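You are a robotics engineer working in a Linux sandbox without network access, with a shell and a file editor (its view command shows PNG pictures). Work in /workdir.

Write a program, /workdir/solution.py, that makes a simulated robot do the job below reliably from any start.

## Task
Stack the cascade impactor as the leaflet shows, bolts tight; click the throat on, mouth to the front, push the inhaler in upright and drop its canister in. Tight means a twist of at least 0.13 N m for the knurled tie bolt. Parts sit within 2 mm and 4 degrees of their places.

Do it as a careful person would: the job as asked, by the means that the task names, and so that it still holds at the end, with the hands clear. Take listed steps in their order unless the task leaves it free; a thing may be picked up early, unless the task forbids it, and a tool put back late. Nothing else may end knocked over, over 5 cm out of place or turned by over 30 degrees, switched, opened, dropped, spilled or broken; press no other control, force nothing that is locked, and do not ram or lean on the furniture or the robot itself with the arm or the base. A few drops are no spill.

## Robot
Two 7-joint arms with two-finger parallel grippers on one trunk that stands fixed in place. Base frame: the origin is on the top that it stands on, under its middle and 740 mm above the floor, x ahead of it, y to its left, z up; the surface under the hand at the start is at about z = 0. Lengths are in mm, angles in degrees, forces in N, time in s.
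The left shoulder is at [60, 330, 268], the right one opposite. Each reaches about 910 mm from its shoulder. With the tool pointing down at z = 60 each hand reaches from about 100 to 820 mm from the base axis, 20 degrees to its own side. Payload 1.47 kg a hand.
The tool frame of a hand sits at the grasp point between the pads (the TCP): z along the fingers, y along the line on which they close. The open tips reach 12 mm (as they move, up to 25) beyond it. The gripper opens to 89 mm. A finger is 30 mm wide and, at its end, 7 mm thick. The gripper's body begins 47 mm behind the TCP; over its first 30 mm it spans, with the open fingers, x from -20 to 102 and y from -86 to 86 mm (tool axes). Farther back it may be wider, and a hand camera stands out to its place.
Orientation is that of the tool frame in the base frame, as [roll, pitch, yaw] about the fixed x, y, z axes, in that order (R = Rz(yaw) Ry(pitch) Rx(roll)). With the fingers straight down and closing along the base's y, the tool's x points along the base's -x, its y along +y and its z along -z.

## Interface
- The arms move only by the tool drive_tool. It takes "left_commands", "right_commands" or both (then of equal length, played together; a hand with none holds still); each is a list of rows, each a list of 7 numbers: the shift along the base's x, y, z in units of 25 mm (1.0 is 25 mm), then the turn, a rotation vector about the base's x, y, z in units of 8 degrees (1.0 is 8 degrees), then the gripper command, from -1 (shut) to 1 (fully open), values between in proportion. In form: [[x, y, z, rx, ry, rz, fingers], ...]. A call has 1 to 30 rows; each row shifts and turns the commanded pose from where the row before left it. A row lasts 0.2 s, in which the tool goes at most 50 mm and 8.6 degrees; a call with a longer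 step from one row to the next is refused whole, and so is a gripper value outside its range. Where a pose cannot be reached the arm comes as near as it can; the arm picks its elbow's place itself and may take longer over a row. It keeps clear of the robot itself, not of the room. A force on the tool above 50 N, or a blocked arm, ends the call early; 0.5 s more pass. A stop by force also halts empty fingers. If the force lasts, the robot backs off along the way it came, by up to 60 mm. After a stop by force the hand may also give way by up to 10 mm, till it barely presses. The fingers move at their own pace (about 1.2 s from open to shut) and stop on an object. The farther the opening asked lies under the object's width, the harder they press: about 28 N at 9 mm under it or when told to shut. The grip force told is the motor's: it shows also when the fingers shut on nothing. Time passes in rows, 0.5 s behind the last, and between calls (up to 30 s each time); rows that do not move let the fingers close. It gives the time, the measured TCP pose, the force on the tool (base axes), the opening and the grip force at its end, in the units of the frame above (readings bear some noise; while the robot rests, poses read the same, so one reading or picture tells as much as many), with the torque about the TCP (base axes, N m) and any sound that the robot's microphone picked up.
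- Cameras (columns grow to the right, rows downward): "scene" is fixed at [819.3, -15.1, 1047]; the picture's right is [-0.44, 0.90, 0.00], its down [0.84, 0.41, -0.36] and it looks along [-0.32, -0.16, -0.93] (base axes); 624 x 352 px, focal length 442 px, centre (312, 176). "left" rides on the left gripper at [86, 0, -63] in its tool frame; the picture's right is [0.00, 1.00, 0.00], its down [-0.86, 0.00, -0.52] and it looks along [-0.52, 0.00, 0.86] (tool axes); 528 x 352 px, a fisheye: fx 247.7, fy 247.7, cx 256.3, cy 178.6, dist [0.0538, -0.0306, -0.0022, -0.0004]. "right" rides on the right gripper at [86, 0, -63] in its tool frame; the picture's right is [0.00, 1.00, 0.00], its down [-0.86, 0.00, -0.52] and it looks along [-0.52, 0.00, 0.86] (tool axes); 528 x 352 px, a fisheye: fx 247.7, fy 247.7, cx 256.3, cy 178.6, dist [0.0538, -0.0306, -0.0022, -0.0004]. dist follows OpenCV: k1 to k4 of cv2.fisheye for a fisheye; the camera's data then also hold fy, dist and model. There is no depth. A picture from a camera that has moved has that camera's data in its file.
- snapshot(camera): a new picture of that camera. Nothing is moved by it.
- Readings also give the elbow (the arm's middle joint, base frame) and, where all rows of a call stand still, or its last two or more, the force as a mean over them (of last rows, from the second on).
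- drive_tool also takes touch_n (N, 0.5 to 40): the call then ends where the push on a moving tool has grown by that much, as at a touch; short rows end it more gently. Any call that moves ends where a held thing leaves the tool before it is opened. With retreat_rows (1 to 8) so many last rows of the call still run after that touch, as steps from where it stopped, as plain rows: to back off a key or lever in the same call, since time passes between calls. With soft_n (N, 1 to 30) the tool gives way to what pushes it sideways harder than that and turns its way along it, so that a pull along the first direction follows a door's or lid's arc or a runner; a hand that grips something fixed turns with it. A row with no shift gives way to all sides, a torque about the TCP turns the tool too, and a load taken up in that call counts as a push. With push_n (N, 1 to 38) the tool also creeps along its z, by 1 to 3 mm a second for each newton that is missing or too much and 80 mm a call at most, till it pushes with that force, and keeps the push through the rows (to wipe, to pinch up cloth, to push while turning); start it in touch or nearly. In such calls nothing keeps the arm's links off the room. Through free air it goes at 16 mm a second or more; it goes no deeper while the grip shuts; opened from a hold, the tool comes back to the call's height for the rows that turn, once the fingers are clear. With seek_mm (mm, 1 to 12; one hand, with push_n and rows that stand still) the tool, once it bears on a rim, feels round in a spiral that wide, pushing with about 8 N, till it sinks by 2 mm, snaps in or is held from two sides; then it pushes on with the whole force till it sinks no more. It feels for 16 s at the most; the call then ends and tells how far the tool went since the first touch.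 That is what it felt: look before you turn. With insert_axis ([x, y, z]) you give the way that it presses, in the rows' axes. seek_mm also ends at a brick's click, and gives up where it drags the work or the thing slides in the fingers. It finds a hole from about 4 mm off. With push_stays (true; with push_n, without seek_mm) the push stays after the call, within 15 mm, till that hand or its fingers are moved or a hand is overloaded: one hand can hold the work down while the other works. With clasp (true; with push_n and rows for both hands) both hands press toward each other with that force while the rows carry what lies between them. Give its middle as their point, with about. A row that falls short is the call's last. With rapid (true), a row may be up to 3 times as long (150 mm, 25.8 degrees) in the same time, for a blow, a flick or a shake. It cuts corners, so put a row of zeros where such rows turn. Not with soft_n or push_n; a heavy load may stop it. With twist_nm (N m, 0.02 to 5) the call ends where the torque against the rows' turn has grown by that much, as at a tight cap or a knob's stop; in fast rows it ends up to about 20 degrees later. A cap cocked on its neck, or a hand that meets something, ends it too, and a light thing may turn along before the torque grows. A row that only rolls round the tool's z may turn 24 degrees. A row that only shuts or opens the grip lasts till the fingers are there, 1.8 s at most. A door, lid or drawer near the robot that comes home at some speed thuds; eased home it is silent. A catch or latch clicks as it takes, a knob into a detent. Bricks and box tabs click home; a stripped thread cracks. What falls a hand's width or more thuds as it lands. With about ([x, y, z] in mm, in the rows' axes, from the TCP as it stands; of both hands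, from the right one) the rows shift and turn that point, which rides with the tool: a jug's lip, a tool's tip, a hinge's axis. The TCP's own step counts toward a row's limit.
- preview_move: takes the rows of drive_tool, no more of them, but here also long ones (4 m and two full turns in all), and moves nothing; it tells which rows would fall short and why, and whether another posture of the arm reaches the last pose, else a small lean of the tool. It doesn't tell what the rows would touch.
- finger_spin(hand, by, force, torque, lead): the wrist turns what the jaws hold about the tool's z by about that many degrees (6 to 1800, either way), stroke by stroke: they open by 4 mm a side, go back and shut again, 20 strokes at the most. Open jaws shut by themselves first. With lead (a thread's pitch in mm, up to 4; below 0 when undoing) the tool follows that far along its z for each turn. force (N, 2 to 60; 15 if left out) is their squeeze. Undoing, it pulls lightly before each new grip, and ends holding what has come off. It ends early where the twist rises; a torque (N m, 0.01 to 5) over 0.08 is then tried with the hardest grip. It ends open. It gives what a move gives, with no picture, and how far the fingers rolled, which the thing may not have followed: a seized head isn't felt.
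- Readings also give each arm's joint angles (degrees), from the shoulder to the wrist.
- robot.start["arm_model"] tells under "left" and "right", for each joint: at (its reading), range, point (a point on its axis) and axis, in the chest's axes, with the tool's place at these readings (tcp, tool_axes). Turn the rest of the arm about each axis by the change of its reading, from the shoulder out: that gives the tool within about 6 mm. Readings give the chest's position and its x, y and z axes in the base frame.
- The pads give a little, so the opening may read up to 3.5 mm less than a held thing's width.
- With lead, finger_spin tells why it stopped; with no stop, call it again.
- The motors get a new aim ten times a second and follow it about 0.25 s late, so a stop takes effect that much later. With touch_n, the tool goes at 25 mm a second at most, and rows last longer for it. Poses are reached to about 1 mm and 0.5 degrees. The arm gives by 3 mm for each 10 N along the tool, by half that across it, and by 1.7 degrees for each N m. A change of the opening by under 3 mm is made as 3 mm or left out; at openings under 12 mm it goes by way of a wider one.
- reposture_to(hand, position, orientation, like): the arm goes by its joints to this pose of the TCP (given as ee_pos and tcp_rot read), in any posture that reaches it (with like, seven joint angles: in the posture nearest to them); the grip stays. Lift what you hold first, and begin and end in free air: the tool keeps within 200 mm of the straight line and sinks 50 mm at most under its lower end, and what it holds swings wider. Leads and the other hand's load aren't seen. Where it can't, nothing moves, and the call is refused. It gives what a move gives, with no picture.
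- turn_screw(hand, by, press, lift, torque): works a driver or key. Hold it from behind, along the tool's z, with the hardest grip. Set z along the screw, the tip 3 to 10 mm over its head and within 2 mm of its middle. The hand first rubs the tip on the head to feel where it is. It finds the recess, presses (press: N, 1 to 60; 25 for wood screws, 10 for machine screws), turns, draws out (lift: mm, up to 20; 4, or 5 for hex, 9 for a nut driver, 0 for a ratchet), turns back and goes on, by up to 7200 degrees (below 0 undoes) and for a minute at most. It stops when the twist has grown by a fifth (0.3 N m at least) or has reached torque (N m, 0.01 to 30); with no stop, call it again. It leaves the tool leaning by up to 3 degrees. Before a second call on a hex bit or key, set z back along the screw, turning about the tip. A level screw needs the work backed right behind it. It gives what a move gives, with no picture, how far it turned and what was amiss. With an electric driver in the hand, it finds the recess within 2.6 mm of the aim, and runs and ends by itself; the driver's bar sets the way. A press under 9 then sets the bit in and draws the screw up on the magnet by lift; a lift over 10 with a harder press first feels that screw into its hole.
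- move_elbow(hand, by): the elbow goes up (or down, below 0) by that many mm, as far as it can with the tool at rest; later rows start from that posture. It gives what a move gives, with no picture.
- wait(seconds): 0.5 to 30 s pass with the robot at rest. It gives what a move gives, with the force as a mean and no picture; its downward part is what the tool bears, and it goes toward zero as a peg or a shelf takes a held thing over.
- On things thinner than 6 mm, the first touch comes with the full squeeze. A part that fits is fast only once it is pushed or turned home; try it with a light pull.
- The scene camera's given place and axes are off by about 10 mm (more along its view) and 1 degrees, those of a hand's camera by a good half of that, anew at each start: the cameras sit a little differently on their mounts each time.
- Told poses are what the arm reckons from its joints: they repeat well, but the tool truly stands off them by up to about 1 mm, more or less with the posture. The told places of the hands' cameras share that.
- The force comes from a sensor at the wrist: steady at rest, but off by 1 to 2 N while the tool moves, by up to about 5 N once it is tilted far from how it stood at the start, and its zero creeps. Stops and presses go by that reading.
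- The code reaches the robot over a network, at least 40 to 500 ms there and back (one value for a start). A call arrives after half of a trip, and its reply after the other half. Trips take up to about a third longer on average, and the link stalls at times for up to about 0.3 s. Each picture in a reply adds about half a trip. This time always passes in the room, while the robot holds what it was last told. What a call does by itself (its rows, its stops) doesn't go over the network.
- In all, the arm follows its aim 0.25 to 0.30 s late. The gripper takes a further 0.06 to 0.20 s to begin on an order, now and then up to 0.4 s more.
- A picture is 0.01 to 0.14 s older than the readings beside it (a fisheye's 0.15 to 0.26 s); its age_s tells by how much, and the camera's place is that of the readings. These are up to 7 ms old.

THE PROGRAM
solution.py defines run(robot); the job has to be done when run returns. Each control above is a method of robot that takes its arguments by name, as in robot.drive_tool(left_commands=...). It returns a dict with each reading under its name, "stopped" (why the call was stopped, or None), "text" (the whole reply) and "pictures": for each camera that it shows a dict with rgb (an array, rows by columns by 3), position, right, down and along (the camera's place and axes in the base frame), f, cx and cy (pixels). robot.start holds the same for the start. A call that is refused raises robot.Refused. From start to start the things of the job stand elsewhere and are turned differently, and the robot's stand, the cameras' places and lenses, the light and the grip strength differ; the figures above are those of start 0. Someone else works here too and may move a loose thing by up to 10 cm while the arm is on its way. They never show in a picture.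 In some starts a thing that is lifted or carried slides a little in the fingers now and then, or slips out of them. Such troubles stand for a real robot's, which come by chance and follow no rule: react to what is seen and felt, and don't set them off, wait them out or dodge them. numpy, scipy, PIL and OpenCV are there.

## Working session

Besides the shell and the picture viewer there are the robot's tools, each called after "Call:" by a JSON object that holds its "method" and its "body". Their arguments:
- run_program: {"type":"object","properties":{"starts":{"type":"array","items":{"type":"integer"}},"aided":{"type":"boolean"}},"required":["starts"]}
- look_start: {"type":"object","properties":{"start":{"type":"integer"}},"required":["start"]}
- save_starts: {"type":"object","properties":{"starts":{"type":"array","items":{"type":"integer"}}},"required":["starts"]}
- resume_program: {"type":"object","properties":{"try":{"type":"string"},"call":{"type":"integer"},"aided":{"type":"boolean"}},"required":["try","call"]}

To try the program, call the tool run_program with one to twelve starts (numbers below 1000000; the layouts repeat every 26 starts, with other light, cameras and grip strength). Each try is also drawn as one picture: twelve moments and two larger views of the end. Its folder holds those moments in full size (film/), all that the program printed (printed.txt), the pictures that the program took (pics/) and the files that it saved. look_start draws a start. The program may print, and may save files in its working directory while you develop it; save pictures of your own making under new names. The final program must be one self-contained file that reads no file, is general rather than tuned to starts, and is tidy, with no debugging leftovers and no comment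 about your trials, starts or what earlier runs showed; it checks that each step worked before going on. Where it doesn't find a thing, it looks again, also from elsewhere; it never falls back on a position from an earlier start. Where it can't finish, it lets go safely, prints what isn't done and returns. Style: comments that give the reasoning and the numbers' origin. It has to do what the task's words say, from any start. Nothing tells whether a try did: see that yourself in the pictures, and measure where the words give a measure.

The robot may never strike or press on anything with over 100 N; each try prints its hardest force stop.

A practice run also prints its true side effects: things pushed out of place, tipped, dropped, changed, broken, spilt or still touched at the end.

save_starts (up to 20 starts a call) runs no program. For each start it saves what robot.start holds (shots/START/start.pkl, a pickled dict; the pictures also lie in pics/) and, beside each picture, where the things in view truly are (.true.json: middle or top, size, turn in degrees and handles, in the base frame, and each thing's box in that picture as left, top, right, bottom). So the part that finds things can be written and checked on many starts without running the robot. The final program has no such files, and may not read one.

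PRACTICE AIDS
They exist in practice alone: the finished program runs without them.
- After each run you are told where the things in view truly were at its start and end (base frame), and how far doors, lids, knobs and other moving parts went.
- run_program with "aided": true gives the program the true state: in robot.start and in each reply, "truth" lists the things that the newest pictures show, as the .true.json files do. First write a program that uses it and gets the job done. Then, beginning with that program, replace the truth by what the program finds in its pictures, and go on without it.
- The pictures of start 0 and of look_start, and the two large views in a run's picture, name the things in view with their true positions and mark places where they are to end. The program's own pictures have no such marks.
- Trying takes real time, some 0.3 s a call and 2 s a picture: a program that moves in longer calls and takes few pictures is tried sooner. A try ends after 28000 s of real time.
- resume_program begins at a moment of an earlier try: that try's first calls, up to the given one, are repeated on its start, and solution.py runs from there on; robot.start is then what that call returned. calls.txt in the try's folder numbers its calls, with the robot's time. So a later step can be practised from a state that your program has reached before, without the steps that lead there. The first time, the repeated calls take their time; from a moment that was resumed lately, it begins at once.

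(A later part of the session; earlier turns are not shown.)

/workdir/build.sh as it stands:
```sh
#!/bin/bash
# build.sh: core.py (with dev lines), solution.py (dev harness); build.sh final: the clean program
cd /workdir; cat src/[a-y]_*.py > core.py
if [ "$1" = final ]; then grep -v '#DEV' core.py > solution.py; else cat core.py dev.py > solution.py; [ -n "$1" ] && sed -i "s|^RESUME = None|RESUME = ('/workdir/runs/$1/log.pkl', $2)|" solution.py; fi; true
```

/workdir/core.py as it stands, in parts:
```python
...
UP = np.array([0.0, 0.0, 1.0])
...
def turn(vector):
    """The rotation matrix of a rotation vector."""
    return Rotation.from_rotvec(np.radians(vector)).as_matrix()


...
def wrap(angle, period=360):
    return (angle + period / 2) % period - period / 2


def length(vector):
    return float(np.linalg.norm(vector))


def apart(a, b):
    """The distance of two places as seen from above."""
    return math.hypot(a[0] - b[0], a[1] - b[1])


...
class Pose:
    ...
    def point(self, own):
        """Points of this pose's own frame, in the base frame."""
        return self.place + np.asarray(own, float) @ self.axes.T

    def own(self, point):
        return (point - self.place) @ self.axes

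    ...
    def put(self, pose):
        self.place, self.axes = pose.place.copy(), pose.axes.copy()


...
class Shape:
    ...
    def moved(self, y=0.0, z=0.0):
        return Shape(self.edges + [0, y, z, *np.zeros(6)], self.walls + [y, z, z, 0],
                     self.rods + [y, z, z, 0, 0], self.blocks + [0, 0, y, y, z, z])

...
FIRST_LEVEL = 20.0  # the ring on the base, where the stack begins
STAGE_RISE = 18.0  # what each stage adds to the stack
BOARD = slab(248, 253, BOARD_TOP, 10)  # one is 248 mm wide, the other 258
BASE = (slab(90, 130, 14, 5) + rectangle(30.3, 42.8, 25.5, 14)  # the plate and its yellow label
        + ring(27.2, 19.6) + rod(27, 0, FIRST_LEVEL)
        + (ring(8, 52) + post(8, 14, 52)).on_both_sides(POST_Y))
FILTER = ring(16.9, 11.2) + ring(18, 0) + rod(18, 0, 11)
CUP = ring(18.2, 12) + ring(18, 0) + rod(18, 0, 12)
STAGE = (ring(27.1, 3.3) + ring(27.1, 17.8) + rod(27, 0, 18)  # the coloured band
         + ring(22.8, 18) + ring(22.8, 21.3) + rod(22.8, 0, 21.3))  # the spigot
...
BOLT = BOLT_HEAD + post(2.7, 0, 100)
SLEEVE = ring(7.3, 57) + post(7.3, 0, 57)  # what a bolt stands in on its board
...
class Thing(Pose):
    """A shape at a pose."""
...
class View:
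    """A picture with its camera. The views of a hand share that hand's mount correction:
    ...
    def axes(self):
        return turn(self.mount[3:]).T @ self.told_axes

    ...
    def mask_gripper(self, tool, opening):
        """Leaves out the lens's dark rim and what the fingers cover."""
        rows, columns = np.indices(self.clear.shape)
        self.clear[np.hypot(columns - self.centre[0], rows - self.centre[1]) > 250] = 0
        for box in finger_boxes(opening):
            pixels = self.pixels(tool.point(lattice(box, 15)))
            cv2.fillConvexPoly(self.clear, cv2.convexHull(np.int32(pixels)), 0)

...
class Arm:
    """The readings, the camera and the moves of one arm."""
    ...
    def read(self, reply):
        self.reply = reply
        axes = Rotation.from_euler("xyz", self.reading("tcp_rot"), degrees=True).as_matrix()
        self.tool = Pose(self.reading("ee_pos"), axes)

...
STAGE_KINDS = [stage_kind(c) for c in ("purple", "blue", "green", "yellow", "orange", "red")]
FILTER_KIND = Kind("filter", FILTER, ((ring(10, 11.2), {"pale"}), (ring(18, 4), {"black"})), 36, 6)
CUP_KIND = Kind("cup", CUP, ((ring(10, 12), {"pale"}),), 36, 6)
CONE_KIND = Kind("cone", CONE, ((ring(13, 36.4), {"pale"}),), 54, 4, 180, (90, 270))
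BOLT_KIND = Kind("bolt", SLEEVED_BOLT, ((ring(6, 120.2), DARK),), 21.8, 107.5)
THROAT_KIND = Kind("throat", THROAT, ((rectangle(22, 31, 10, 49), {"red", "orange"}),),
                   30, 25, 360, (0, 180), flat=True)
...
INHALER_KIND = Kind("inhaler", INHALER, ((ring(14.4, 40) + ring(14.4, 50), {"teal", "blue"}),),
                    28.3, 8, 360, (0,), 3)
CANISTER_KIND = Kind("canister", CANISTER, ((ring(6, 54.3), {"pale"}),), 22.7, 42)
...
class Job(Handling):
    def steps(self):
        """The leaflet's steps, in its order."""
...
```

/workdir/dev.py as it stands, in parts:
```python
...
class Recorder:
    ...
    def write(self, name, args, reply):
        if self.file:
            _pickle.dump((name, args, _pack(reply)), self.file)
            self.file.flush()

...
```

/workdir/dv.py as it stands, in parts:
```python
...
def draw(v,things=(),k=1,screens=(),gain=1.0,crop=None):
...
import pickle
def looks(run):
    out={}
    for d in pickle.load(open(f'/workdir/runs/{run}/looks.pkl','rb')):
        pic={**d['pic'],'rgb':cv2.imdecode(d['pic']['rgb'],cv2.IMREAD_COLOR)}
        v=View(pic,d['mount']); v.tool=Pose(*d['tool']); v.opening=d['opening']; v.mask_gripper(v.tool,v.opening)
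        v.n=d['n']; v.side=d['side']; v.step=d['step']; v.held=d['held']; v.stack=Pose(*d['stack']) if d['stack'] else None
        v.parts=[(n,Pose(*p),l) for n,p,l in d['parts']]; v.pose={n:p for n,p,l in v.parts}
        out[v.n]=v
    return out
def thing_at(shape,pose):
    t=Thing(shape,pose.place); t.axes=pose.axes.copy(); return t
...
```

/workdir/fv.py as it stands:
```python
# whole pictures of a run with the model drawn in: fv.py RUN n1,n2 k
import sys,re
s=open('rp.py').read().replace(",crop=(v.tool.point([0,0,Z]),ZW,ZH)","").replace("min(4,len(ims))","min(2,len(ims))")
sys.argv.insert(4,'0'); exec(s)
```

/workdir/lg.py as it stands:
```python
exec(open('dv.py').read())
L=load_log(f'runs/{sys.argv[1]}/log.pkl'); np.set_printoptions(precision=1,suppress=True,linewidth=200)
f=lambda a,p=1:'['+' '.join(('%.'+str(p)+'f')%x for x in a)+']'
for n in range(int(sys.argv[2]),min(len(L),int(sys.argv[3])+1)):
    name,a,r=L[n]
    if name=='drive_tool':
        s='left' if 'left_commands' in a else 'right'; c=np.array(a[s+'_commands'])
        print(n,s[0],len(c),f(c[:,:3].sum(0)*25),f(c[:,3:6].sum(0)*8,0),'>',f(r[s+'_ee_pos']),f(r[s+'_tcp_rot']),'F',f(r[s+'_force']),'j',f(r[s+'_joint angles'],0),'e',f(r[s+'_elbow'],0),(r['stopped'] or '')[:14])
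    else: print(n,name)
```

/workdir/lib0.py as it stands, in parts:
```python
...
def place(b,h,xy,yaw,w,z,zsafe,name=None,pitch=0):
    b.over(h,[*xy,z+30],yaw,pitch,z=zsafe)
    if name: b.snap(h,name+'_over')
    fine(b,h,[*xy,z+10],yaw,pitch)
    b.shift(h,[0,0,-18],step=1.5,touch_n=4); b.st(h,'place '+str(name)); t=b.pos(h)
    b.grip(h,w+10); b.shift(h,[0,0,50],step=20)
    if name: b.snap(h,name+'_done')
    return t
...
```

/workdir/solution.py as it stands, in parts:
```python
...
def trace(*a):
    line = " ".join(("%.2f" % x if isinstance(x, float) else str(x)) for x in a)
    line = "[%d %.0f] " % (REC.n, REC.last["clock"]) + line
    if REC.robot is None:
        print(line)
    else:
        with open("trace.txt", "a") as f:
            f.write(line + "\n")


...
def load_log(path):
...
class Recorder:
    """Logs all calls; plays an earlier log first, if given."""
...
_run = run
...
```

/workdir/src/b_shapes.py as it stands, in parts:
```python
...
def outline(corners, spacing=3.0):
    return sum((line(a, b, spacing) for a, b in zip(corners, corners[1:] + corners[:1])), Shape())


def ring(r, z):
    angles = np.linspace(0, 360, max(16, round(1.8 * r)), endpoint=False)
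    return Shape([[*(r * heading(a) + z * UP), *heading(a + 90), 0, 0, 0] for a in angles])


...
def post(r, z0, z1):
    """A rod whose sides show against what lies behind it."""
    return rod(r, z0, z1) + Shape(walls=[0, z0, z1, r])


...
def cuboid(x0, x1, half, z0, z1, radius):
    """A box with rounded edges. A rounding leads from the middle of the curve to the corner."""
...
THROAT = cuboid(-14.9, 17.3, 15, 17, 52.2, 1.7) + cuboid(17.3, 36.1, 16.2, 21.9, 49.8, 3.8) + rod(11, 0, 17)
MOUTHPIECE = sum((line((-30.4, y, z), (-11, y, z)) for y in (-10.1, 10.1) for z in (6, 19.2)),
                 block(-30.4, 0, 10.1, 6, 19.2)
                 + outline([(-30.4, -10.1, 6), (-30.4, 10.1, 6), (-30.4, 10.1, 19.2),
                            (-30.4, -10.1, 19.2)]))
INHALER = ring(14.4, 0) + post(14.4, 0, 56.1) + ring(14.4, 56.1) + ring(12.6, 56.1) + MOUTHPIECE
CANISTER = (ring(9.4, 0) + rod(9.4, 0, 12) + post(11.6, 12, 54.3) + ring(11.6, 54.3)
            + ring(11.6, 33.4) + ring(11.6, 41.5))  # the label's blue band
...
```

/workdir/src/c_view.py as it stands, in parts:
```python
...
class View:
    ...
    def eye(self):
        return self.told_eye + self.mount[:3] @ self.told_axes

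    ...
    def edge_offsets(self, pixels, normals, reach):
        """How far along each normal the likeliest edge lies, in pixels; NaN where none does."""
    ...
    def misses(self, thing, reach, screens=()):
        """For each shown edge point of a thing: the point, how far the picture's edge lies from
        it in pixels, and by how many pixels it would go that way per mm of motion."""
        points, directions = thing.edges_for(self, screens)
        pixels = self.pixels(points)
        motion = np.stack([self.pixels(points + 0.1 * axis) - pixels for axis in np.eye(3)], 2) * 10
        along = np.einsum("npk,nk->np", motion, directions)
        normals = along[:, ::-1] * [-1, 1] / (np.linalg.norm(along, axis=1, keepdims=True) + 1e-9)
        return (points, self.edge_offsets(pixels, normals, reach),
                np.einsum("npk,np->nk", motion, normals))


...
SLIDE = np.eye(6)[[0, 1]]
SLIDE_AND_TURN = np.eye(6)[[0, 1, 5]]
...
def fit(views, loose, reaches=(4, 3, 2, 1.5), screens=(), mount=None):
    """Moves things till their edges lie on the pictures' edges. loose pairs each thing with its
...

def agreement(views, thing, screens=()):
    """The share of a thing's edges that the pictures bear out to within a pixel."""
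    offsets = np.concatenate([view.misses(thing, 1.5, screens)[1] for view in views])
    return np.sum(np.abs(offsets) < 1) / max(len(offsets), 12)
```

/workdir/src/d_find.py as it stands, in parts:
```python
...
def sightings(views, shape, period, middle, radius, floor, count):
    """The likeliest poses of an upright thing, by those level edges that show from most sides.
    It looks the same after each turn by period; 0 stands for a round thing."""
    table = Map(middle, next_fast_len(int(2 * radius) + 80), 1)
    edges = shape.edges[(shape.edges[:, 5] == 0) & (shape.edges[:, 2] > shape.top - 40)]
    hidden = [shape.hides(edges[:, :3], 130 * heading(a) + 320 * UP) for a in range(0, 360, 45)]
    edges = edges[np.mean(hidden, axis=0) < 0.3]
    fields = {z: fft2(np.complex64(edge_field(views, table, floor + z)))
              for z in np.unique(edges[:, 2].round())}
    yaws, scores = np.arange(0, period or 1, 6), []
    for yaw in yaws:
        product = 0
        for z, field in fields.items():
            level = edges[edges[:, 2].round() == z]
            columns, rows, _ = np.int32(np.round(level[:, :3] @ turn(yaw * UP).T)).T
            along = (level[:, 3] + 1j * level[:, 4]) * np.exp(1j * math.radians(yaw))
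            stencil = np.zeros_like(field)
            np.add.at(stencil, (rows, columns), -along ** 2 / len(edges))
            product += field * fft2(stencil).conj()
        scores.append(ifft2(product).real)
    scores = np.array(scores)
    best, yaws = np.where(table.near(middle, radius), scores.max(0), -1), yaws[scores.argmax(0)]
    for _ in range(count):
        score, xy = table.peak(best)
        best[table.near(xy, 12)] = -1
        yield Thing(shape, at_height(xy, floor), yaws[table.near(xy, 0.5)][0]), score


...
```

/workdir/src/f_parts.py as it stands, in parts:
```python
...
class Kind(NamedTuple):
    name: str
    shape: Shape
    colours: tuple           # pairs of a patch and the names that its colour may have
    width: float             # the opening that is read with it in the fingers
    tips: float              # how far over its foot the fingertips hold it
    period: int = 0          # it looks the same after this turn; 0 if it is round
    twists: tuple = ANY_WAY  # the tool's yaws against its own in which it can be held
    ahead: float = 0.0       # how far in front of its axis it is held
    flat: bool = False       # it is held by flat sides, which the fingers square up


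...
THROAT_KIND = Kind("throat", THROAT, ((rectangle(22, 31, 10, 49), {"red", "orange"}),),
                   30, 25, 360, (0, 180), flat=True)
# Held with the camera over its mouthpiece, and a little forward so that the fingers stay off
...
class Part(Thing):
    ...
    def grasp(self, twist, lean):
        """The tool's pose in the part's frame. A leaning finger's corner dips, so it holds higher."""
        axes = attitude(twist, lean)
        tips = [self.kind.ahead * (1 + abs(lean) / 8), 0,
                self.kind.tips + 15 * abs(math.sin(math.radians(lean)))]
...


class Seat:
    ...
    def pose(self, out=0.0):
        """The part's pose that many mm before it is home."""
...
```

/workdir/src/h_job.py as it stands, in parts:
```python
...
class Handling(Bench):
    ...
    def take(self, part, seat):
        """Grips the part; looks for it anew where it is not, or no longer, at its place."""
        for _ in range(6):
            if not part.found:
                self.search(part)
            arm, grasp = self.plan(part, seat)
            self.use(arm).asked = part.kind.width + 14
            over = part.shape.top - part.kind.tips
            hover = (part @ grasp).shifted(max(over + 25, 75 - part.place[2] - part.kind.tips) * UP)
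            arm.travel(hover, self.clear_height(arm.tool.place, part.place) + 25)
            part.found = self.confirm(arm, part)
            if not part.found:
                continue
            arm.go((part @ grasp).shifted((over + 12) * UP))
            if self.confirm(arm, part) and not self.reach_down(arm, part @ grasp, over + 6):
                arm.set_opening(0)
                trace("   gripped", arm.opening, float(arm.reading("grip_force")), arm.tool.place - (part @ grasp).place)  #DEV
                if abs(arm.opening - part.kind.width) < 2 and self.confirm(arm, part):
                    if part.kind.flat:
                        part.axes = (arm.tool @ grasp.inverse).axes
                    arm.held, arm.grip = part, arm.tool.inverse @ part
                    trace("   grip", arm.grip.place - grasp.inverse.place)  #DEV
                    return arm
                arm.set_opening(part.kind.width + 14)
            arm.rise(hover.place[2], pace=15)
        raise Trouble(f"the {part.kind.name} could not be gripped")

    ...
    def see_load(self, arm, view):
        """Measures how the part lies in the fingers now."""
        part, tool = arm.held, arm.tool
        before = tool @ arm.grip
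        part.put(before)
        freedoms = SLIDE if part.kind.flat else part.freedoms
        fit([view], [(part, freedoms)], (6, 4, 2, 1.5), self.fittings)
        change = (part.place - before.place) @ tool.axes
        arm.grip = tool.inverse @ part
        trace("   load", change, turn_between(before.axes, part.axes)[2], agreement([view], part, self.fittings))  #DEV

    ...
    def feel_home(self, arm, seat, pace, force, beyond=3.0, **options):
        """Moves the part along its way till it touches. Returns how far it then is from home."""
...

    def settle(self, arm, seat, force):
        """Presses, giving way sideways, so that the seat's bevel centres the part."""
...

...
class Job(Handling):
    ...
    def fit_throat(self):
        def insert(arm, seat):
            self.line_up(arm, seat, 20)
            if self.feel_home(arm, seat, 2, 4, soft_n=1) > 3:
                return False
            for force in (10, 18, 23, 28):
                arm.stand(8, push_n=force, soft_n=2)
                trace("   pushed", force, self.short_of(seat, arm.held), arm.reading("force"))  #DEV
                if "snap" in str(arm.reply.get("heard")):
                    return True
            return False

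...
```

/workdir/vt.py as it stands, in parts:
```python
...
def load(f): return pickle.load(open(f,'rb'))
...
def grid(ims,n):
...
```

View /workdir/v/a.png

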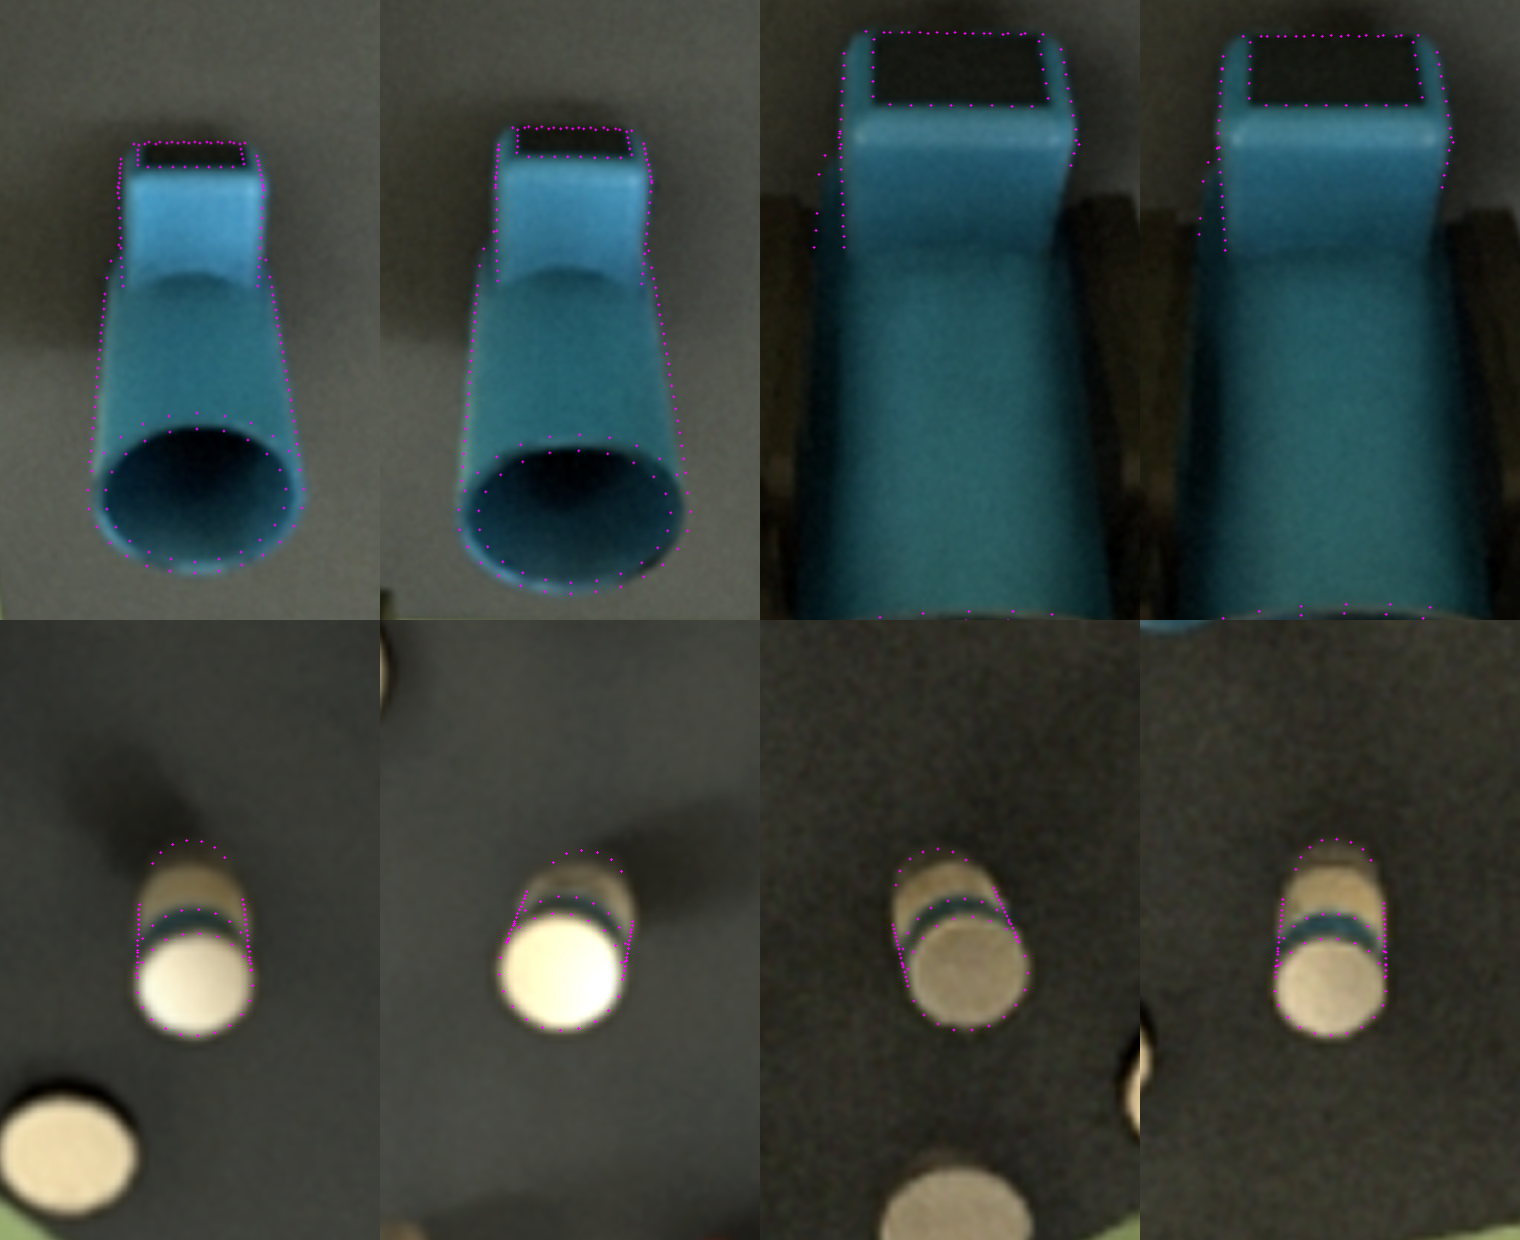

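```bash
cd /workdir; python3 - <<'E'
p='src/b_shapes.py'; s=open(p).read()
a=s.index("MOUTHPIECE = "); b=s.index("CANISTER = ")
s=s[:a]+'''MOUTHPIECE = cuboid(-30.2, 0, 10.6, 4.7, 20.2, 3.2) + outline(  # and its black opening
    [(-30.2, -7.9, 6.8), (-30.2, 7.9, 6.8), (-30.2, 7.9, 16.6), (-30.2, -7.9, 16.6)], 2)
INHALER = ring(14.5, 0) + post(14.5, 0, 56.2) + ring(14.5, 56.2) + ring(12.4, 56.2) + MOUTHPIECE
'''+s[b:]
open(p,'w').write(s)
p='src/f_parts.py'; s=open(p).read()
s=s.replace('''    flat: bool = False       # it is held by flat sides, which the fingers square up
''','').replace(", flat=True)",")")
open(p,'w').write(s)
p='src/h_job.py'; s=open(p).read()
s=s.replace('''                    if part.kind.flat:
                        part.axes = (arm.tool @ grasp.inverse).axes
''','''                    part.axes = turn((arm.tool @ grasp.inverse).yaw * UP)  # squared by the pads
''')
s=s.replace('''        freedoms = SLIDE if part.kind.flat else part.freedoms
        fit([view], [(part, freedoms)], (6, 4, 2, 1.5), self.fittings)''','''        fit([view], [(part, SLIDE)], (6, 4, 2, 1.5), self.fittings)''')
s=s.replace('''            if self.feel_home(arm, seat, 2, 4, soft_n=1) > 3:
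                return False
''','''            if self.feel_home(arm, seat, 2, 4) > 11 or self.settle(arm, seat, 5) > 3:
                return False
''')
open(p,'w').write(s)
p='src/c_view.py'; s=open(p).read()
a=s.index("def agreement(")
s=s[:a]+'''def agreement(views, thing, screens=()):
    """The share of a thing's edges that the pictures bear out: to within a pixel, or from close
    by, where the camera's own errors show, within half a millimetre."""
    hits = []
    for view in views:
        slack = max(1.0, 0.5 * view.focal[0] / length(thing.point(thing.shape.top * UP) - view.eye))
        hits += list(np.abs(view.misses(thing, 1.5 * slack, screens)[1]) < slack)
    return sum(hits) / max(len(hits), 12)
'''
open(p,'w').write(s)
E
./build.sh
cat > t17.py <<'E'
exec(open('dv.py').read())
A,B=looks('025_start0'),looks('026_start0')
for L,n,m in((A,599,614),(B,609,625)):
    t=thing_at(THROAT,L[n].pose['throat']); fit([L[n]],[(t,SLIDE_AND_TURN)],(4,3,2,1.5)); p=Pose(t.place,t.axes); print(L[n].stack.own(t.place),t.yaw,agreement([L[n]],t))
    for fr in (SLIDE_AND_TURN,np.eye(6)[[0,1,2,5]]):
        t=thing_at(THROAT,p); fit([L[m]],[(t,fr)],(8,6,4,3)); print('  ',p.own(t.place),t.yaw,agreement([L[m]],t))
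    i=thing_at(INHALER,L[m].pose['inhaler']); i.axes=turn(L[m].tool.yaw*UP); fit([L[m]],[(i,SLIDE)],(6,4,2,1.5),[t]); print('  inh',t.own(i.place),L[m].tool.own(i.place),agreement([L[m]],i,[t]))
E
python3 t17.py
```

```text
[ -0.14  -0.33 147.07] -12.448927653554136 0.8571428571428571
   [-0.14  0.42  0.  ] -12.22372770719187 1.0
   [ 0.21  0.41 -0.47] -12.15670409364472 0.9880952380952381
  inh [74.93  0.34 24.52] [ 9.93  0.94 32.81] 0.958904109589041
[  0.56  -0.57 147.45] -15.872381760519062 0.9206349206349206
   [0.04 0.41 0.  ] -15.245031559973867 0.9523809523809523
   [ 0.25  0.42 -0.28] -15.24442239747681 0.9761904761904762
  inh [75.29 -2.89 22.99] [10.35  0.68 34.36] 0.9125
```

```bash
cd /workdir; python3 - <<'E'
p='src/c_view.py'; s=open(p).read()
a=s.index("def agreement(")
s=s[:a]+'''def agreement(views, thing, screens=()):
    """The share of a thing's edges that the pictures bear out to within a pixel."""
    offsets = np.concatenate([view.misses(thing, 1.5, screens)[1] for view in views])
    return np.sum(np.abs(offsets) < 1) / max(len(offsets), 12)
'''
s=s.replace('''        return (points, self.edge_offsets(pixels, normals, reach),
                np.einsum("npk,np->nk", motion, normals))
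''','''        # The shapes are good to half a millimetre; from close by, that counts as one pixel.
        unit = max(1, 0.5 * self.focal[0] / length(thing.point(thing.shape.top * UP) - self.eye))
        return (points, self.edge_offsets(pixels, normals, reach * unit) / unit,
                np.einsum("npk,np->nk", motion, normals) / unit)
''')
open(p,'w').write(s)
E
./build.sh; sed -i 's/(8,6,4,3)/(4,3,2,1.5)/' t17.py; python3 t17.py; ./build.sh 025_start0 568; python3 - <<'E'
# offline check that the replay up to the resume point still makes the same calls
exec(open('/workdir/solution.py').read())
REC=Recorder(None,load_log('/workdir/runs/025_start0/log.pkl')[:569],None)
def trace(*a): pass
try: _run(REC)
except EndOfLog: print('end',REC.n)
E
```

```text
[ -0.13  -0.34 147.07] -12.48334717477266 0.8650793650793651
   [-0.14  0.42  0.  ] -12.226202289833651 1.0
   [ 0.68  0.77 -1.15] -12.584156170873854 1.0
  inh [74.43  0.55 25.2 ] [ 9.95  0.95 32.81] 0.958904109589041
[  0.56  -0.57 147.45] -15.872381760519062 0.9206349206349206
   [0.04 0.42 0.  ] -15.237883204080418 0.9523809523809523
   [ 0.75  0.75 -1.01] -15.737247922645224 1.0
  inh [74.81 -2.59 23.73] [10.35  0.67 34.36] 0.9135802469135802
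REPLAY DIFFERS at 32 snapshot ['camera'] drive_tool ['left_commands']
end 32
```

```bash
cd /workdir; cat > dev.py <<'E'


# ---- development harness (not part of the final program) ----
import pickle as _pickle, os as _os, time as _time, glob as _glob, traceback as _tb
np.set_printoptions(precision=2, suppress=True, linewidth=170)


def trace(*a):
    line = " ".join(("%.2f" % x if isinstance(x, float) else str(x)) for x in a)
    line = "[%d %.0f] " % (REC.n, REC.last["clock"]) + line
    if REC.robot is None:
        print(line)
    else:
        with open("trace.txt", "a") as f:
            f.write(line + "\n")


def _pack(reply):
    r = dict(reply)
    r["pictures"] = {c: {**p, "rgb": cv2.imencode(".png", p["rgb"])[1]} for c, p in (reply.get("pictures") or {}).items()}
    return r


def _unpack(reply):
    r = dict(reply)
    r["pictures"] = {c: {**p, "rgb": cv2.imdecode(p["rgb"], cv2.IMREAD_COLOR)} for c, p in reply["pictures"].items()}
    return r


def load_log(path):
    out = []
    with open(path, "rb") as f:
        while True:
            try:
                out.append(_pickle.load(f))
            except (EOFError, _pickle.UnpicklingError):
                return out


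def _append(path, item):
    with open(path, "ab") as f:
        _pickle.dump(item, f)


class EndOfLog(BaseException):
    pass


class Recorder:
    """Logs all calls. With a robot, `played` is only copied; without one it is played from call `n` on."""

    def __init__(self, robot, played=None, path="log.pkl", n=0):
        self.robot, self.played, self.n, self.path = robot, played or [], n, path
        self.Refused = robot.Refused if robot else ValueError
        self.start = _unpack(self.played[0][2]) if played else robot.start
        self.last = self.start
        for entry in self.played[:n + 1]:
            self.last = {**self.last, **entry[2]}
            if path:
                _append(path, entry)
        if not played:
            _append(path, ("start", {}, _pack(self.start)))

    def __getattr__(self, name):
        def call(**args):
            self.n += 1
            if self.robot is None:
                if self.n >= len(self.played):
                    raise EndOfLog()
                was, old, reply = self.played[self.n]
                if was != name or [k for k in old if "commands" in k] != [k for k in args if "commands" in k]:
                    print("REPLAY DIFFERS at", self.n, was, list(old), name, list(args))
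                    raise EndOfLog()
                reply = _unpack(reply)
            else:
                try:
                    reply = getattr(self.robot, name)(**args)
                except self.Refused as e:
                    trace("REFUSED", name, str(e)[:300])
                    _append(self.path, (name, args, _pack({**self.last, "pictures": {}, "stopped": "refused"})))
                    raise
                _append(self.path, (name, args, _pack(reply)))
            self.last = {**self.last, **reply}
            return reply
        return call


def _P(p):
    return p.place.copy(), p.axes.copy()


def _parts(J):
    return [*J.stages, J.cone, J.throat, J.inhaler, *J.bolts, J.canister, J.filter, *J.cups]


def get_state(J):
    parts = _parts(J)
    return dict(parts=[(_P(p), p.found, p.finder and p.finder.side, p in J.loose) for p in parts],
                fittings=[parts.index(p) for p in J.fittings], boards=[_P(b) for b in J.boards],
                stack=J.stack and _P(J.stack), sleeves=[s.place.copy() for s in J.sleeves],
                arms=[({k: v for k, v in a.reply.items() if k != "pictures"}, _P(a.tool), a.asked, a.mount.copy(), a.grey) for a in J.arms])


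def stack_shape(stages_done):
    shape = BASE
    for k in range(stages_done):
        shape += STAGE.moved(z=FIRST_LEVEL + k * STAGE_RISE) + (CUP if k else FILTER).moved(z=FIRST_LEVEL + k * STAGE_RISE)
    return shape


def set_state(J, st):
    parts = _parts(J)
    for p, (pose, found, finder, loose) in zip(parts, st["parts"]):
        p.put(Pose(*pose)); p.found = found; p.finder = finder and J.arms[finder == "right"]
        if not loose:
            J.loose.remove(p)
            if p in J.bolts:
                p.shape = BOLT
    J.fittings = [parts[i] for i in st["fittings"]]
    J.boards = [Thing(BOARD, b[0], Pose(*b).yaw) for b in st["boards"]]
    done = sum(p not in J.loose for p in J.stages)
    J.stack = Thing(stack_shape(done), st["stack"][0], Pose(*st["stack"]).yaw)
    if sum(p not in J.loose for p in J.cups + [J.filter]) > done:
        J.stack.shape += CUP.moved(z=FIRST_LEVEL + done * STAGE_RISE)
    J.sleeves = [Thing(SLEEVE, s) for s in st["sleeves"]]
    for a, (reply, tool, asked, mount, grey) in zip(J.arms, st["arms"]):
        a.reply, a.tool, a.asked, a.grey = reply, Pose(*tool), asked, grey
        a.mount[:] = mount


_run, _steps, _look, _drive = run, Job.steps, Arm.look, Arm.drive
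RESUME = None
DEV = dict(job=None, step=None, pend=[], skip=0, state=None, out=".")


def _flush():
    J = DEV["job"]
    for d, arm in DEV["pend"]:
        parts = _parts(J)
        d.update(parts=[(p.kind.name, _P(p), p in J.loose) for p in parts], held=parts.index(arm.held) if arm.held else None,
                 stack=J.stack and _P(J.stack), mount=arm.mount.copy())
        if DEV["out"]:
            _append(DEV["out"] + "/looks.pkl", d)
    DEV["pend"].clear()


def _dev_steps(self):
    DEV["job"] = self
    if DEV["state"]:
        set_state(self, DEV["state"])
    for index, (name, step) in enumerate(_steps(self)):
        if index >= DEV["skip"]:
            _flush()
            DEV["step"] = name
            if DEV["out"] and not DEV.get("over"):
                _append(DEV["out"] + "/states.pkl", (REC.n, index, name, get_state(self)))
            yield name, step


def _dev_look(self):
    _flush()
    view = _look(self)
    DEV["pend"].append((dict(n=REC.n, side=self.side, tool=_P(self.tool), opening=self.opening, step=DEV["step"]), self))
    return view


def _dev_drive(self, *a, **k):
    _flush()
    return _drive(self, *a, **k)


Job.steps, Arm.look, Arm.drive = _dev_steps, _dev_look, _dev_drive


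def resume_from(folder, n):
    _, DEV["skip"], _, DEV["state"] = [s for s in load_log(folder + "/states.pkl") if s[0] == n][0]


def run(robot):
    global REC
    t = _time.time()
    if RESUME:
        resume_from(*RESUME)
        REC = Recorder(robot, load_log(RESUME[0] + "/log.pkl")[:RESUME[1] + 1], n=RESUME[1])
    else:
        REC = Recorder(robot)
    try:
        _run(REC)
    finally:
        _flush()
        print("calls", REC.n, "real", round(_time.time() - t), "cpu", round(_time.process_time()))
E
cat > build.sh <<'E'
#!/bin/bash
# build.sh [RUN N]: core.py (with dev lines), solution.py (dev harness, resuming at the step that begins at call N); build.sh final: the clean program
cd /workdir; cat src/[a-y]_*.py > core.py
if [ "$1" = final ]; then grep -v '#DEV' core.py > solution.py; else cat core.py dev.py > solution.py; [ -n "$1" ] && sed -i "s|^RESUME = None|RESUME = ('/workdir/runs/$1', $2)|" solution.py; fi; true
E
cat > harvest.py <<'E'
# harvest.py RUN...: for runs of the older harness: writes looks.pkl and states.pkl by replaying them with their own core
import sys, os
for run_dir in sys.argv[1:]:
    src=open(f'runs/{run_dir}/solution.py').read().split('# ---- development harness')[0]
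    G={}; exec(src+open('dev.py').read(),G)
    for f in('looks','states'):
        if os.path.exists(f'runs/{run_dir}/{f}.pkl'): os.remove(f'runs/{run_dir}/{f}.pkl')
    G['DEV']['out']=f'runs/{run_dir}'; G['trace']=lambda *a: None
    G['REC']=G['Recorder'](None,G['load_log'](f'runs/{run_dir}/log.pkl'),None)
    J=G['Job'](G['REC'])
    try:
        for name,step in J.steps(): step()
    except (G['EndOfLog'],G['Trouble']): pass
    G['_flush']()
E
python3 - <<'E'
s=open('dv.py').read()
a=s.index("def looks(run):"); b=s.index("def thing_at")
s=s[:a]+'''def looks(run,only=None):
    out={}; L=load_log(f'/workdir/runs/{run}/log.pkl'); D=load_log(f'/workdir/runs/{run}/looks.pkl')
    for d in D:
        if only and d['n'] not in only: continue
        pic=_unpack(L[d['n']][2])['pictures'][d['side']]
        mount=[e for e in D if e['side']==d['side']][-1]['mount']
        v=View(pic,mount); v.tool=Pose(*d['tool']); v.opening=d['opening']; v.mask_gripper(v.tool,v.opening)
        v.n=d['n']; v.side=d['side']; v.step=d['step']; v.held=d['held']; v.stack=Pose(*d['stack']) if d['stack'] else None
        v.parts=[(n,Pose(*p),l) for n,p,l in d['parts']]; v.pose={n:p for n,p,l in v.parts}
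        out[v.n]=v
    return out
KINDS={k.name:k for k in STAGE_KINDS+[FILTER_KIND,CUP_KIND,CONE_KIND,BOLT_KIND,THROAT_KIND,INHALER_KIND,CANISTER_KIND]}
def things_of(v):
    T=[thing_at(BOLT if n=='bolt' else KINDS[n].shape,p) for n,p,l in v.parts if p.place.any() and (l or not n.endswith(('stage','cup','filter')))]
    return T+([thing_at(stack_shape(sum(not l for n,p,l in v.parts[:6])),v.stack)] if v.stack else [])
'''+s[b:]
open('dv.py','w').write(s)
open('rp.py','w').write('''# pictures of a run with the believed poses drawn in:  [W= H= G=] rp.py RUN n1,n2 zoom ztool|full [nomarks]
exec(open('dv.py').read())
import os
want=[int(x) for x in sys.argv[2].split(',')]; K=float(sys.argv[3]); full=sys.argv[4]=='full'; E=os.environ.get
ims=[]
for n,v in looks(sys.argv[1],want).items():
    T=[t for t in things_of(v) if full or apart(t.place,v.tool.place)<130]
    im=draw(v,T if len(sys.argv)<=5 else (),K,screens=T,crop=None if full else (v.tool.point([0,0,float(sys.argv[4])]),int(E('W',400)),int(E('H',500))),gain=float(E('G',1.2)))
    cv2.putText(im,str(n),(5,20),0,.7,(255,255,255),2); ims.append(im)
cv2.imwrite('v/a.png',vt.grid(ims,min(2 if full else 4,len(ims))))
''')
open('st.py','w').write('''# st.py RUN: the calls at which the steps begin
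exec(open('dv.py').read())
print([(s[0],s[2][-14:]) for s in load_log(f'runs/{sys.argv[1]}/states.pkl')])
''')
open('replay.py','w').write('''# replay.py RUN [N]: the present code on a run's log, from the step that begins at call N
exec(open('dv.py').read())
n=int(sys.argv[2]) if len(sys.argv)>2 else 0; DEV['out']=None
if n: resume_from(f'runs/{sys.argv[1]}',n)
REC=Recorder(None,load_log(f'runs/{sys.argv[1]}/log.pkl'),None,n)
try: _run(REC)
except EndOfLog: print('end',REC.n)
''')
E
rm fv.py; ./build.sh; (python3 harvest.py 025_start0 026_start0 024_start6 &  python3 harvest.py 024_start2 024_start11; wait); python3 st.py 025_start0; python3 replay.py 025_start0 | tail -32
```

```text
[(0, 'find the parts'), (27, 'e purple stage'), (51, 'e purple stage'), (73, 'the blue stage'), (92, 'the blue stage'), (115, 'he green stage'), (135, 'he green stage'), (155, 'e yellow stage'), (177, 'e yellow stage'), (199, 'e orange stage'), (222, 'e orange stage'), (243, ' the red stage'), (265, ' the red stage'), (287, 'ut the cone on'), (309, 't the bolts in'), (358, 'hten the bolts'), (568, ' the throat on'), (599, 'the inhaler in')]
[0 0] STEP find the parts
[0 0] plates [0.76 0.74 1.02]
[2 6]    elbow right [ 46. -30. -47. 118. -22.  85. -90.] [  -7.  -19.   -7.  119.   -2.   80. -108.] None
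[13 27]    elbow left [ 23.  46.  32.  73. -24.  68. -57.] [ 29.  44.  22.  73. -16.  66. -61.] None
[14 27] calibrated left [-5.59  3.53  1.65 -0.47 -0.38 -0.24] [0.8  0.8  0.8  0.8  0.8  0.81 0.81] [539.79 -99.67   0.  ] -14.75
[27 56] calibrated right [  5.2   -1.42 -10.51   0.19   0.41   0.4 ] [0.84 0.84 0.84 0.84 0.84 0.84 0.84] [ 539.96 -100.55    0.  ] -15.32
[27 56] located purple stage [ 446.85 -440.36    8.  ] 0.00 0.86 0.92
[27 56] located blue stage [ 533.4  -433.17    8.  ] 0.00 0.88 0.90
[27 56] located green stage [ 439.54 -354.72    8.  ] 0.00 0.88 0.90
[27 56] located yellow stage [ 519.37 -261.98    8.  ] 0.00 0.92 0.88
[27 56] located orange stage [ 432.61 -269.06    8.  ] 0.00 0.90 0.90
[27 56] located red stage [ 526.32 -347.46    8.  ] 0.00 0.92 0.94
[27 56] located cone [459.02  77.17   8.  ] 4.95 0.81 0.79
[27 56] search throat [531.79 142.84   0.  ]
REPLAY DIFFERS at 32 snapshot ['camera'] drive_tool ['left_commands']
end 32
```

```bash
cd /workdir; cat t10.py; python3 - <<'E'
p='src/d_find.py'; s=open(p).read()
s=s.replace('''    edges = edges[np.mean(hidden, axis=0) < 0.3]
''','''    edges = edges[np.mean(hidden, axis=0) < 0.3]
    edges[:, :3] -= 0.3 * edges[:, 6:]  # the middle of a rounded edge
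''')
open(p,'w').write(s)
E
./build.sh; cat > t18.py <<'E'
# coarse scores of the throat and the inhaler in the surveys
exec(open('dv.py').read())
for r in('025_start0','024_start6','024_start2','024_start11'):
    L=looks(r,range(60)); last=list(L.values())[-1]
    for name in('throat','inhaler'):
        p=last.pose[name]; views=[w for w in L.values() if w.step=='find the parts' and apart(w.tool.place,p.place)<200 and w.tool.place[2]>200][:3]
        k=KINDS[name]; print(r,name,[(round(apart(t.place,p.place)),round(wrap(t.yaw-p.yaw)),round(s,2)) for t,s in sightings(views,k.shape,k.period,p.place,150,8,3)])
E
python3 t18.py
```

```text
exec(open('dv.py').read())
class FakeRobot: pass
LOG=[]
def trace(*a):
    if a[0]=='located': LOG.append(a)
    elif a[0]=='calibrated': print(a[1],a[2].round(1),a[3],(a[4]-tb.place)[:2].round(1),round(wrap(a[5]-tb.yaw),1))
for s in SURV:
    tb=true_base(s); LOG.clear()
    st,V=views_of(f'runs/018_start{s}/log.pkl'); r=FakeRobot(); r.start=st; J=Job(r)
    print(s,'grain %.2f %.2f'%(V[0].grain,V[5].grain))
    J.find_plates(); J.boards.sort(key=lambda b:-b.place[1]); areas=[]; t0=time.time()
    for arm,board,W in zip(J.arms,J.boards,(V[:5],V[5:])):
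        for v in W: v.mount=arm.mount
        J.calibrate(arm,W,board); areas.append(Area(J,arm,W[:3],board.place,180,[BOARD_TOP]))
    for p in J.loose:
        if not J.locate(p,areas): print('MISSING',p.kind.name)
    o={}
    for _,n,pl,yaw,sc,ag in LOG: o.setdefault(n.split()[-1],[]).append((sc,ag))
    err=max(min(apart(t['centre'],p.place) for t in truth_of(s)) for p in J.stages+J.cups+[J.filter,J.cone,J.canister])
    print('  ',' '.join('%s %.2f/%.2f'%(k[:4],*np.min(v,0)) for k,v in o.items()),'err %.1f'%err,[round(wrap(p.yaw-J.boards[0].yaw,p.kind.period),1) for p in (J.cone,J.throat,J.inhaler)],'%.1fs'%(time.time()-t0))
025_start0 throat [(1, 1, 0.84), (21, -179, 0.6), (34, -179, 0.43)]
025_start0 inhaler [(1, -5, 0.79), (97, -131, 0.52), (28, -89, 0.37)]
024_start6 throat [(1, -3, 0.85), (21, 177, 0.62), (35, 177, 0.43)]
024_start6 inhaler [(1, -2, 0.74), (98, 160, 0.48), (110, -80, 0.36)]
024_start2 throat [(1, -3, 0.8), (21, 177, 0.56), (35, -177, 0.4)]
024_start2 inhaler [(1, -2, 0.76), (98, -158, 0.55), (116, -92, 0.35)]
024_start11 throat [(1, -2, 0.87), (21, 178, 0.65), (34, 178, 0.45)]
024_start11 inhaler [(0, -2, 0.76), (96, -110, 0.49), (109, -74, 0.32)]
```

```bash
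cd /workdir; ./build.sh 025_start0 568
```

```text
(no output)
```

Call:
{"method": "resume_program", "body": {"try": "025_start0", "call": 568}}

```text
start 0: the program ran to its end; ended at 1122 s after 66 calls; force stops 0; side effects: wj inhaler is still touched; picture: runs/027_start0/film.png
truly, at the start (base frame, mm): impactor base middle [529.0, -98.0, 26.0], turned 75.0 degrees; black filter cassette middle [624.0, 190.0, 14.0], turned 95.0 degrees; purple impactor stage middle [448.0, -441.0, 19.0], turned 95.0 degrees; collection cup middle [629.0, 122.0, 14.0], turned 95.0 degrees; blue impactor stage middle [535.0, -433.0, 19.0], turned 95.0 degrees; collection cup middle [635.0, 55.0, 14.0], turned 95.0 degrees; green impactor stage middle [440.0, -355.0, 19.0], turned 95.0 degrees; collection cup middle [606.0, -256.0, 14.0], turned 95.0 degrees; yellow impactor stage middle [520.0, -262.0, 19.0], turned 95.0 degrees; collection cup middle [614.0, -340.0, 14.0], turned 95.0 degrees; orange impactor stage middle [433.0, -270.0, 19.0], turned 95.0 degrees; collection cup middle [621.0, -425.0, 14.0], turned 95.0 degrees; red impactor stage middle [527.0, -348.0, 19.0], turned 95.0 degrees; inlet cone middle [459.0, 77.0, 26.0], turned 95.0 degrees; test inhaler middle [557.0, 61.0, 36.0], turned 95.0 degrees; test canister middle [553.0, 158.0, 36.0], turned 95.0 degrees
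truly, at the end (base frame, mm): impactor base middle [529.0, -98.0, 26.0], turned 75.0 degrees; purple impactor stage middle [540.0, -100.0, 31.0], turned 154.0 degrees; blue impactor stage middle [540.0, -99.0, 49.0], turned 154.0 degrees; green impactor stage middle [539.0, -100.0, 67.0], turned 123.0 degrees; yellow impactor stage middle [539.0, -99.0, 85.0], turned 108.0 degrees; inlet cone middle [539.0, -100.0, 145.0], turned 75.0 degrees; test inhaler middle [606.0, -117.0, 200.0], turned 75.0 degrees; test canister middle [553.0, 158.0, 36.0], turned 95.0 degrees; knurled tie bolt middle [551.0, -59.0, 103.0], turned -67.0 degrees; knurled tie bolt middle [529.0, -142.0, 103.0], turned 1.0 degrees; throat middle [549.0, -103.0, 176.0], turned 75.0 degrees; impactor leaflet middle [230.0, -381.0, 133.0], turned 92.0 degrees; stage board middle [524.0, -348.0, 4.0], turned 95.0 degrees; inlet board middle [532.0, 145.0, 33.0], turned 95.0 degrees
Stopped: the inhaler does not go home.
Not done: push the inhaler in; drop the canister in
calls 634 real 185 cpu 2
```

```bash
cd /workdir; cut -c1-200 runs/027_start0/trace.txt; python3 lg.py 027_start0 603 620 | cut -c1-150
```

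```text
[568 1025] STEP click the throat on
[568 1025] plan throat left [  0. 180.   0.   0.] 0 179.64
[572 1033]    confirm [0.97 0.26 0.  ] 5.06 0.98
[574 1034]    confirm [-0.11 -0.44  0.  ] 4.81 1.00
[579 1042]    gripped 30.00 28.10 [0.18 0.14 0.38]
[580 1042]    confirm [-0.31 -0.24  0.  ] 6.11 1.00
[580 1042]    grip [0.21 1.41 0.22]
[584 1048]    load [-0.16 -0.67  0.  ] 0.00 0.95
[584 1048]    stack [539.26 -99.64] -14.67 0.77
[584 1048]    fitting cone [ -0.32  -0.44 128.24] [ 0.    0.   -0.47] 0.88
[588 1055]    stop stopped in row 12 (left hand): touch None 30.00
[588 1055]    felt [ 0.48 -0.02  1.91] [ 0.7 -0.7 -1.1]
[589 1057]    settled [ 0.69 -0.09  1.12] tool [0.12 0.07 0.8 ] [-0.03 -0.1  -0.  ] [-0.1 -0.4  3.5]
[590 1060]    pushed 10 1.02 [-0.6  1.1  8.2]
[591 1062]    stop None snap 30.00
[591 1062]    pushed 18 -0.08 [ 0.4 -0.2 16.3]
[594 1066]    stack [539.44 -99.05] -14.78 0.75
[594 1066]    fitting throat [ -0.04  -0.49 147.46] [-0.31 -0.7  -0.83] 0.86
[594 1066] STEP push the inhaler in
[594 1066] plan inhaler left [-12.     0.     7.25   5.05] 0 214.66
[598 1074]    confirm [-0.69 -0.19  0.  ] 4.79 0.94
[600 1076]    confirm [-0.46  0.23  0.  ] 4.75 0.92
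[603 1082]    gripped 28.30 28.00 [0.13 0.43 0.66]
[604 1082]    confirm [0.  1.2 0. ] 5.95 0.85
[604 1082]    grip [0.51 0.86 0.45]
[607 1089]    elbow left [  27.   46.   28.   53.  -27.   73. -145.] [  36.   44.    8.   54.  -12.   71. -151.] None
[609 1091]    load [ 0.04 -0.45 -0.01] 0.00 0.91
[609 1091]    fitting throat [ -0.27  -0.41 147.46] [-0.3 -0.7 -0. ] 0.96
[612 1094]    load [-0.02 -0.02  0.  ] 0.00 0.90
[612 1094]    fitting throat [ -0.09  -0.5  147.46] [-0.3  -0.7  -0.08] 0.95
[615 1099]    stop stopped in row 8 (left hand): touch None 28.30
[615 1099]    felt [11.05 -0.49  0.16] [ 0.4  0.8 -0.3]
[617 1100]    load [ 0.03  0.02 -0.01] 0.00 0.92
[617 1100]    fitting throat [  0.24  -0.5  147.46] [-0.3  -0.7  -0.06] 0.98
[621 1106]    stop stopped in row 9 (left hand): touch None 28.30
[621 1106]    felt [9.3  0.09 0.18] [0.1 0.5 0. ]
[623 1107]    load [-0.03  0.03  0.01] 0.00 0.93
[623 1107]    fitting throat [ -0.09  -0.55 147.46] [-0.3  -0.7  -0.02] 0.96
[627 1113]    stop stopped in row 8 (left hand): touch None 28.30
[627 1113]    felt [11.27  0.56  0.16] [ 0.6  0.  -0.3]
[629 1114]    load [ 0. -0. -0.] 0.00 0.90
[629 1114]    fitting throat [ -0.06  -0.4  147.46] [-0.3  -0.7   0.01] 0.95
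[633 1121]    stop stopped in row 8 (left hand): touch None 28.30
[633 1121]    felt [11.65  0.47  0.38] [ 0.4  0.5 -0.1]
603 l 1 [0.0 0.0 0.0] [0 0 0] > [566.4 63.6 44.3] [179.9 12.1 -175.1] F [0.1 0.2 0.2] j [12 30 18 113 -30 31 -123] e [243 275 496] 
604 snapshot
605 l 7 [0.0 0.0 206.7] [0 0 0] > [565.7 63.6 249.5] [179.8 11.9 -175.1] F [-0.1 0.8 -0.4] j [6 13 26 102 -15 58 -136] e [168 295 543] 
606 l 5 [48.7 -184.8 1.4] [-0 -1 -21] > [614.8 -121.0 252.6] [-179.5 13.2 164.5] F [-0.2 0.6 -0.2] j [27 46 28 53 -27 73 -145] e [266 199 438] 
607 move_elbow
608 l 2 [-0.4 -0.1 -44.0] [0 0 0] > [613.9 -122.5 207.4] [-179.9 12.9 164.4] F [0.2 0.5 0.0] j [36 44 8 61 -12 64 -150] e [250 183 444] 
609 snapshot
610 l 1 [0.7 2.9 1.5] [-0 0 1] > [615.0 -119.0 209.5] [-179.9 12.9 164.9] F [0.4 0.5 -0.1] j [36 43 8 62 -12 64 -150] e [249 184 446] 
611 l 1 [-0.3 -0.5 -1.0] [-0 0 0] > [614.1 -119.8 208.2] [-179.5 12.5 165.5] F [0.1 0.4 0.0] j [36 44 8 61 -12 65 -149] e [250 184 445] 
612 snapshot
613 l 1 [-5.2 1.7 0.3] [0 -0 -0] > [609.1 -117.6 207.9] [179.8 12.7 165.3] F [0.1 0.5 0.0] j [36 42 8 64 -13 64 -149] e [246 186 450] 
614 l 1 [-0.1 -0.6 0.5] [-0 -0 -0] > [608.9 -118.0 208.6] [-179.8 13.0 165.4] F [0.3 0.6 -0.1] j [36 42 8 64 -13 63 -149] e [245 187 453] 
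615 l 14 [-19.8 5.3 -0.3] [0 0 0] > [600.1 -116.3 208.5] [-179.8 13.0 165.3] F [0.4 0.8 -0.3] j [36 40 9 68 -13 62 -148] e [239 191 461] stopped in ro
616 l 2 [14.7 -3.4 0.0] [0 0 -0] > [614.7 -119.8 208.7] [-179.8 13.0 165.4] F [0.0 0.3 0.0] j [36 43 8 62 -13 64 -149] e [249 184 446] 
617 snapshot
618 l 1 [-5.5 1.7 -0.0] [0 0 -0] > [608.8 -118.0 209.0] [-179.8 12.5 165.3] F [0.0 0.7 0.1] j [36 42 9 64 -12 64 -149] e [246 187 451] 
619 l 1 [0.5 -0.3 -0.6] [-0 -0 -0] > [610.2 -118.5 208.2] [179.9 12.8 164.8] F [0.0 0.4 0.0] j [36 42 9 63 -13 64 -149] e [247 186 450] 
620 l 1 [-0.9 0.2 0.2] [-0 0 0] > [608.9 -117.8 207.8] [-179.7 13.1 165.4] F [0.0 0.4 0.0] j [36 41 9 65 -13 63 -148] e [245 188 453] 
```

```bash
cd /workdir; ls runs | head -24 | tr '\n' ' '; grep -l -i "inhaler" runs/01[0-7]*/printed.txt; for r in runs/01[3-7]*; do echo $r $(wc -l < $r/printed.txt); done
```

```text
003_start0 004_start0 005_start0 006_start0 007_start0 008_start0 009_start0 010_start0 011_start0 012_start0 013_start0 014_start0 015_start0 016_start0 017_start0 017_start11 017_start17 017_start6 018_start0 018_start11 018_start17 018_start28 018_start39 018_start50 runs/013_start0 47
runs/014_start0 25
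runs/015_start0 27
runs/016_start0 27
runs/017_start0 31
runs/017_start11 31
runs/017_start17 31
runs/017_start6 31
```

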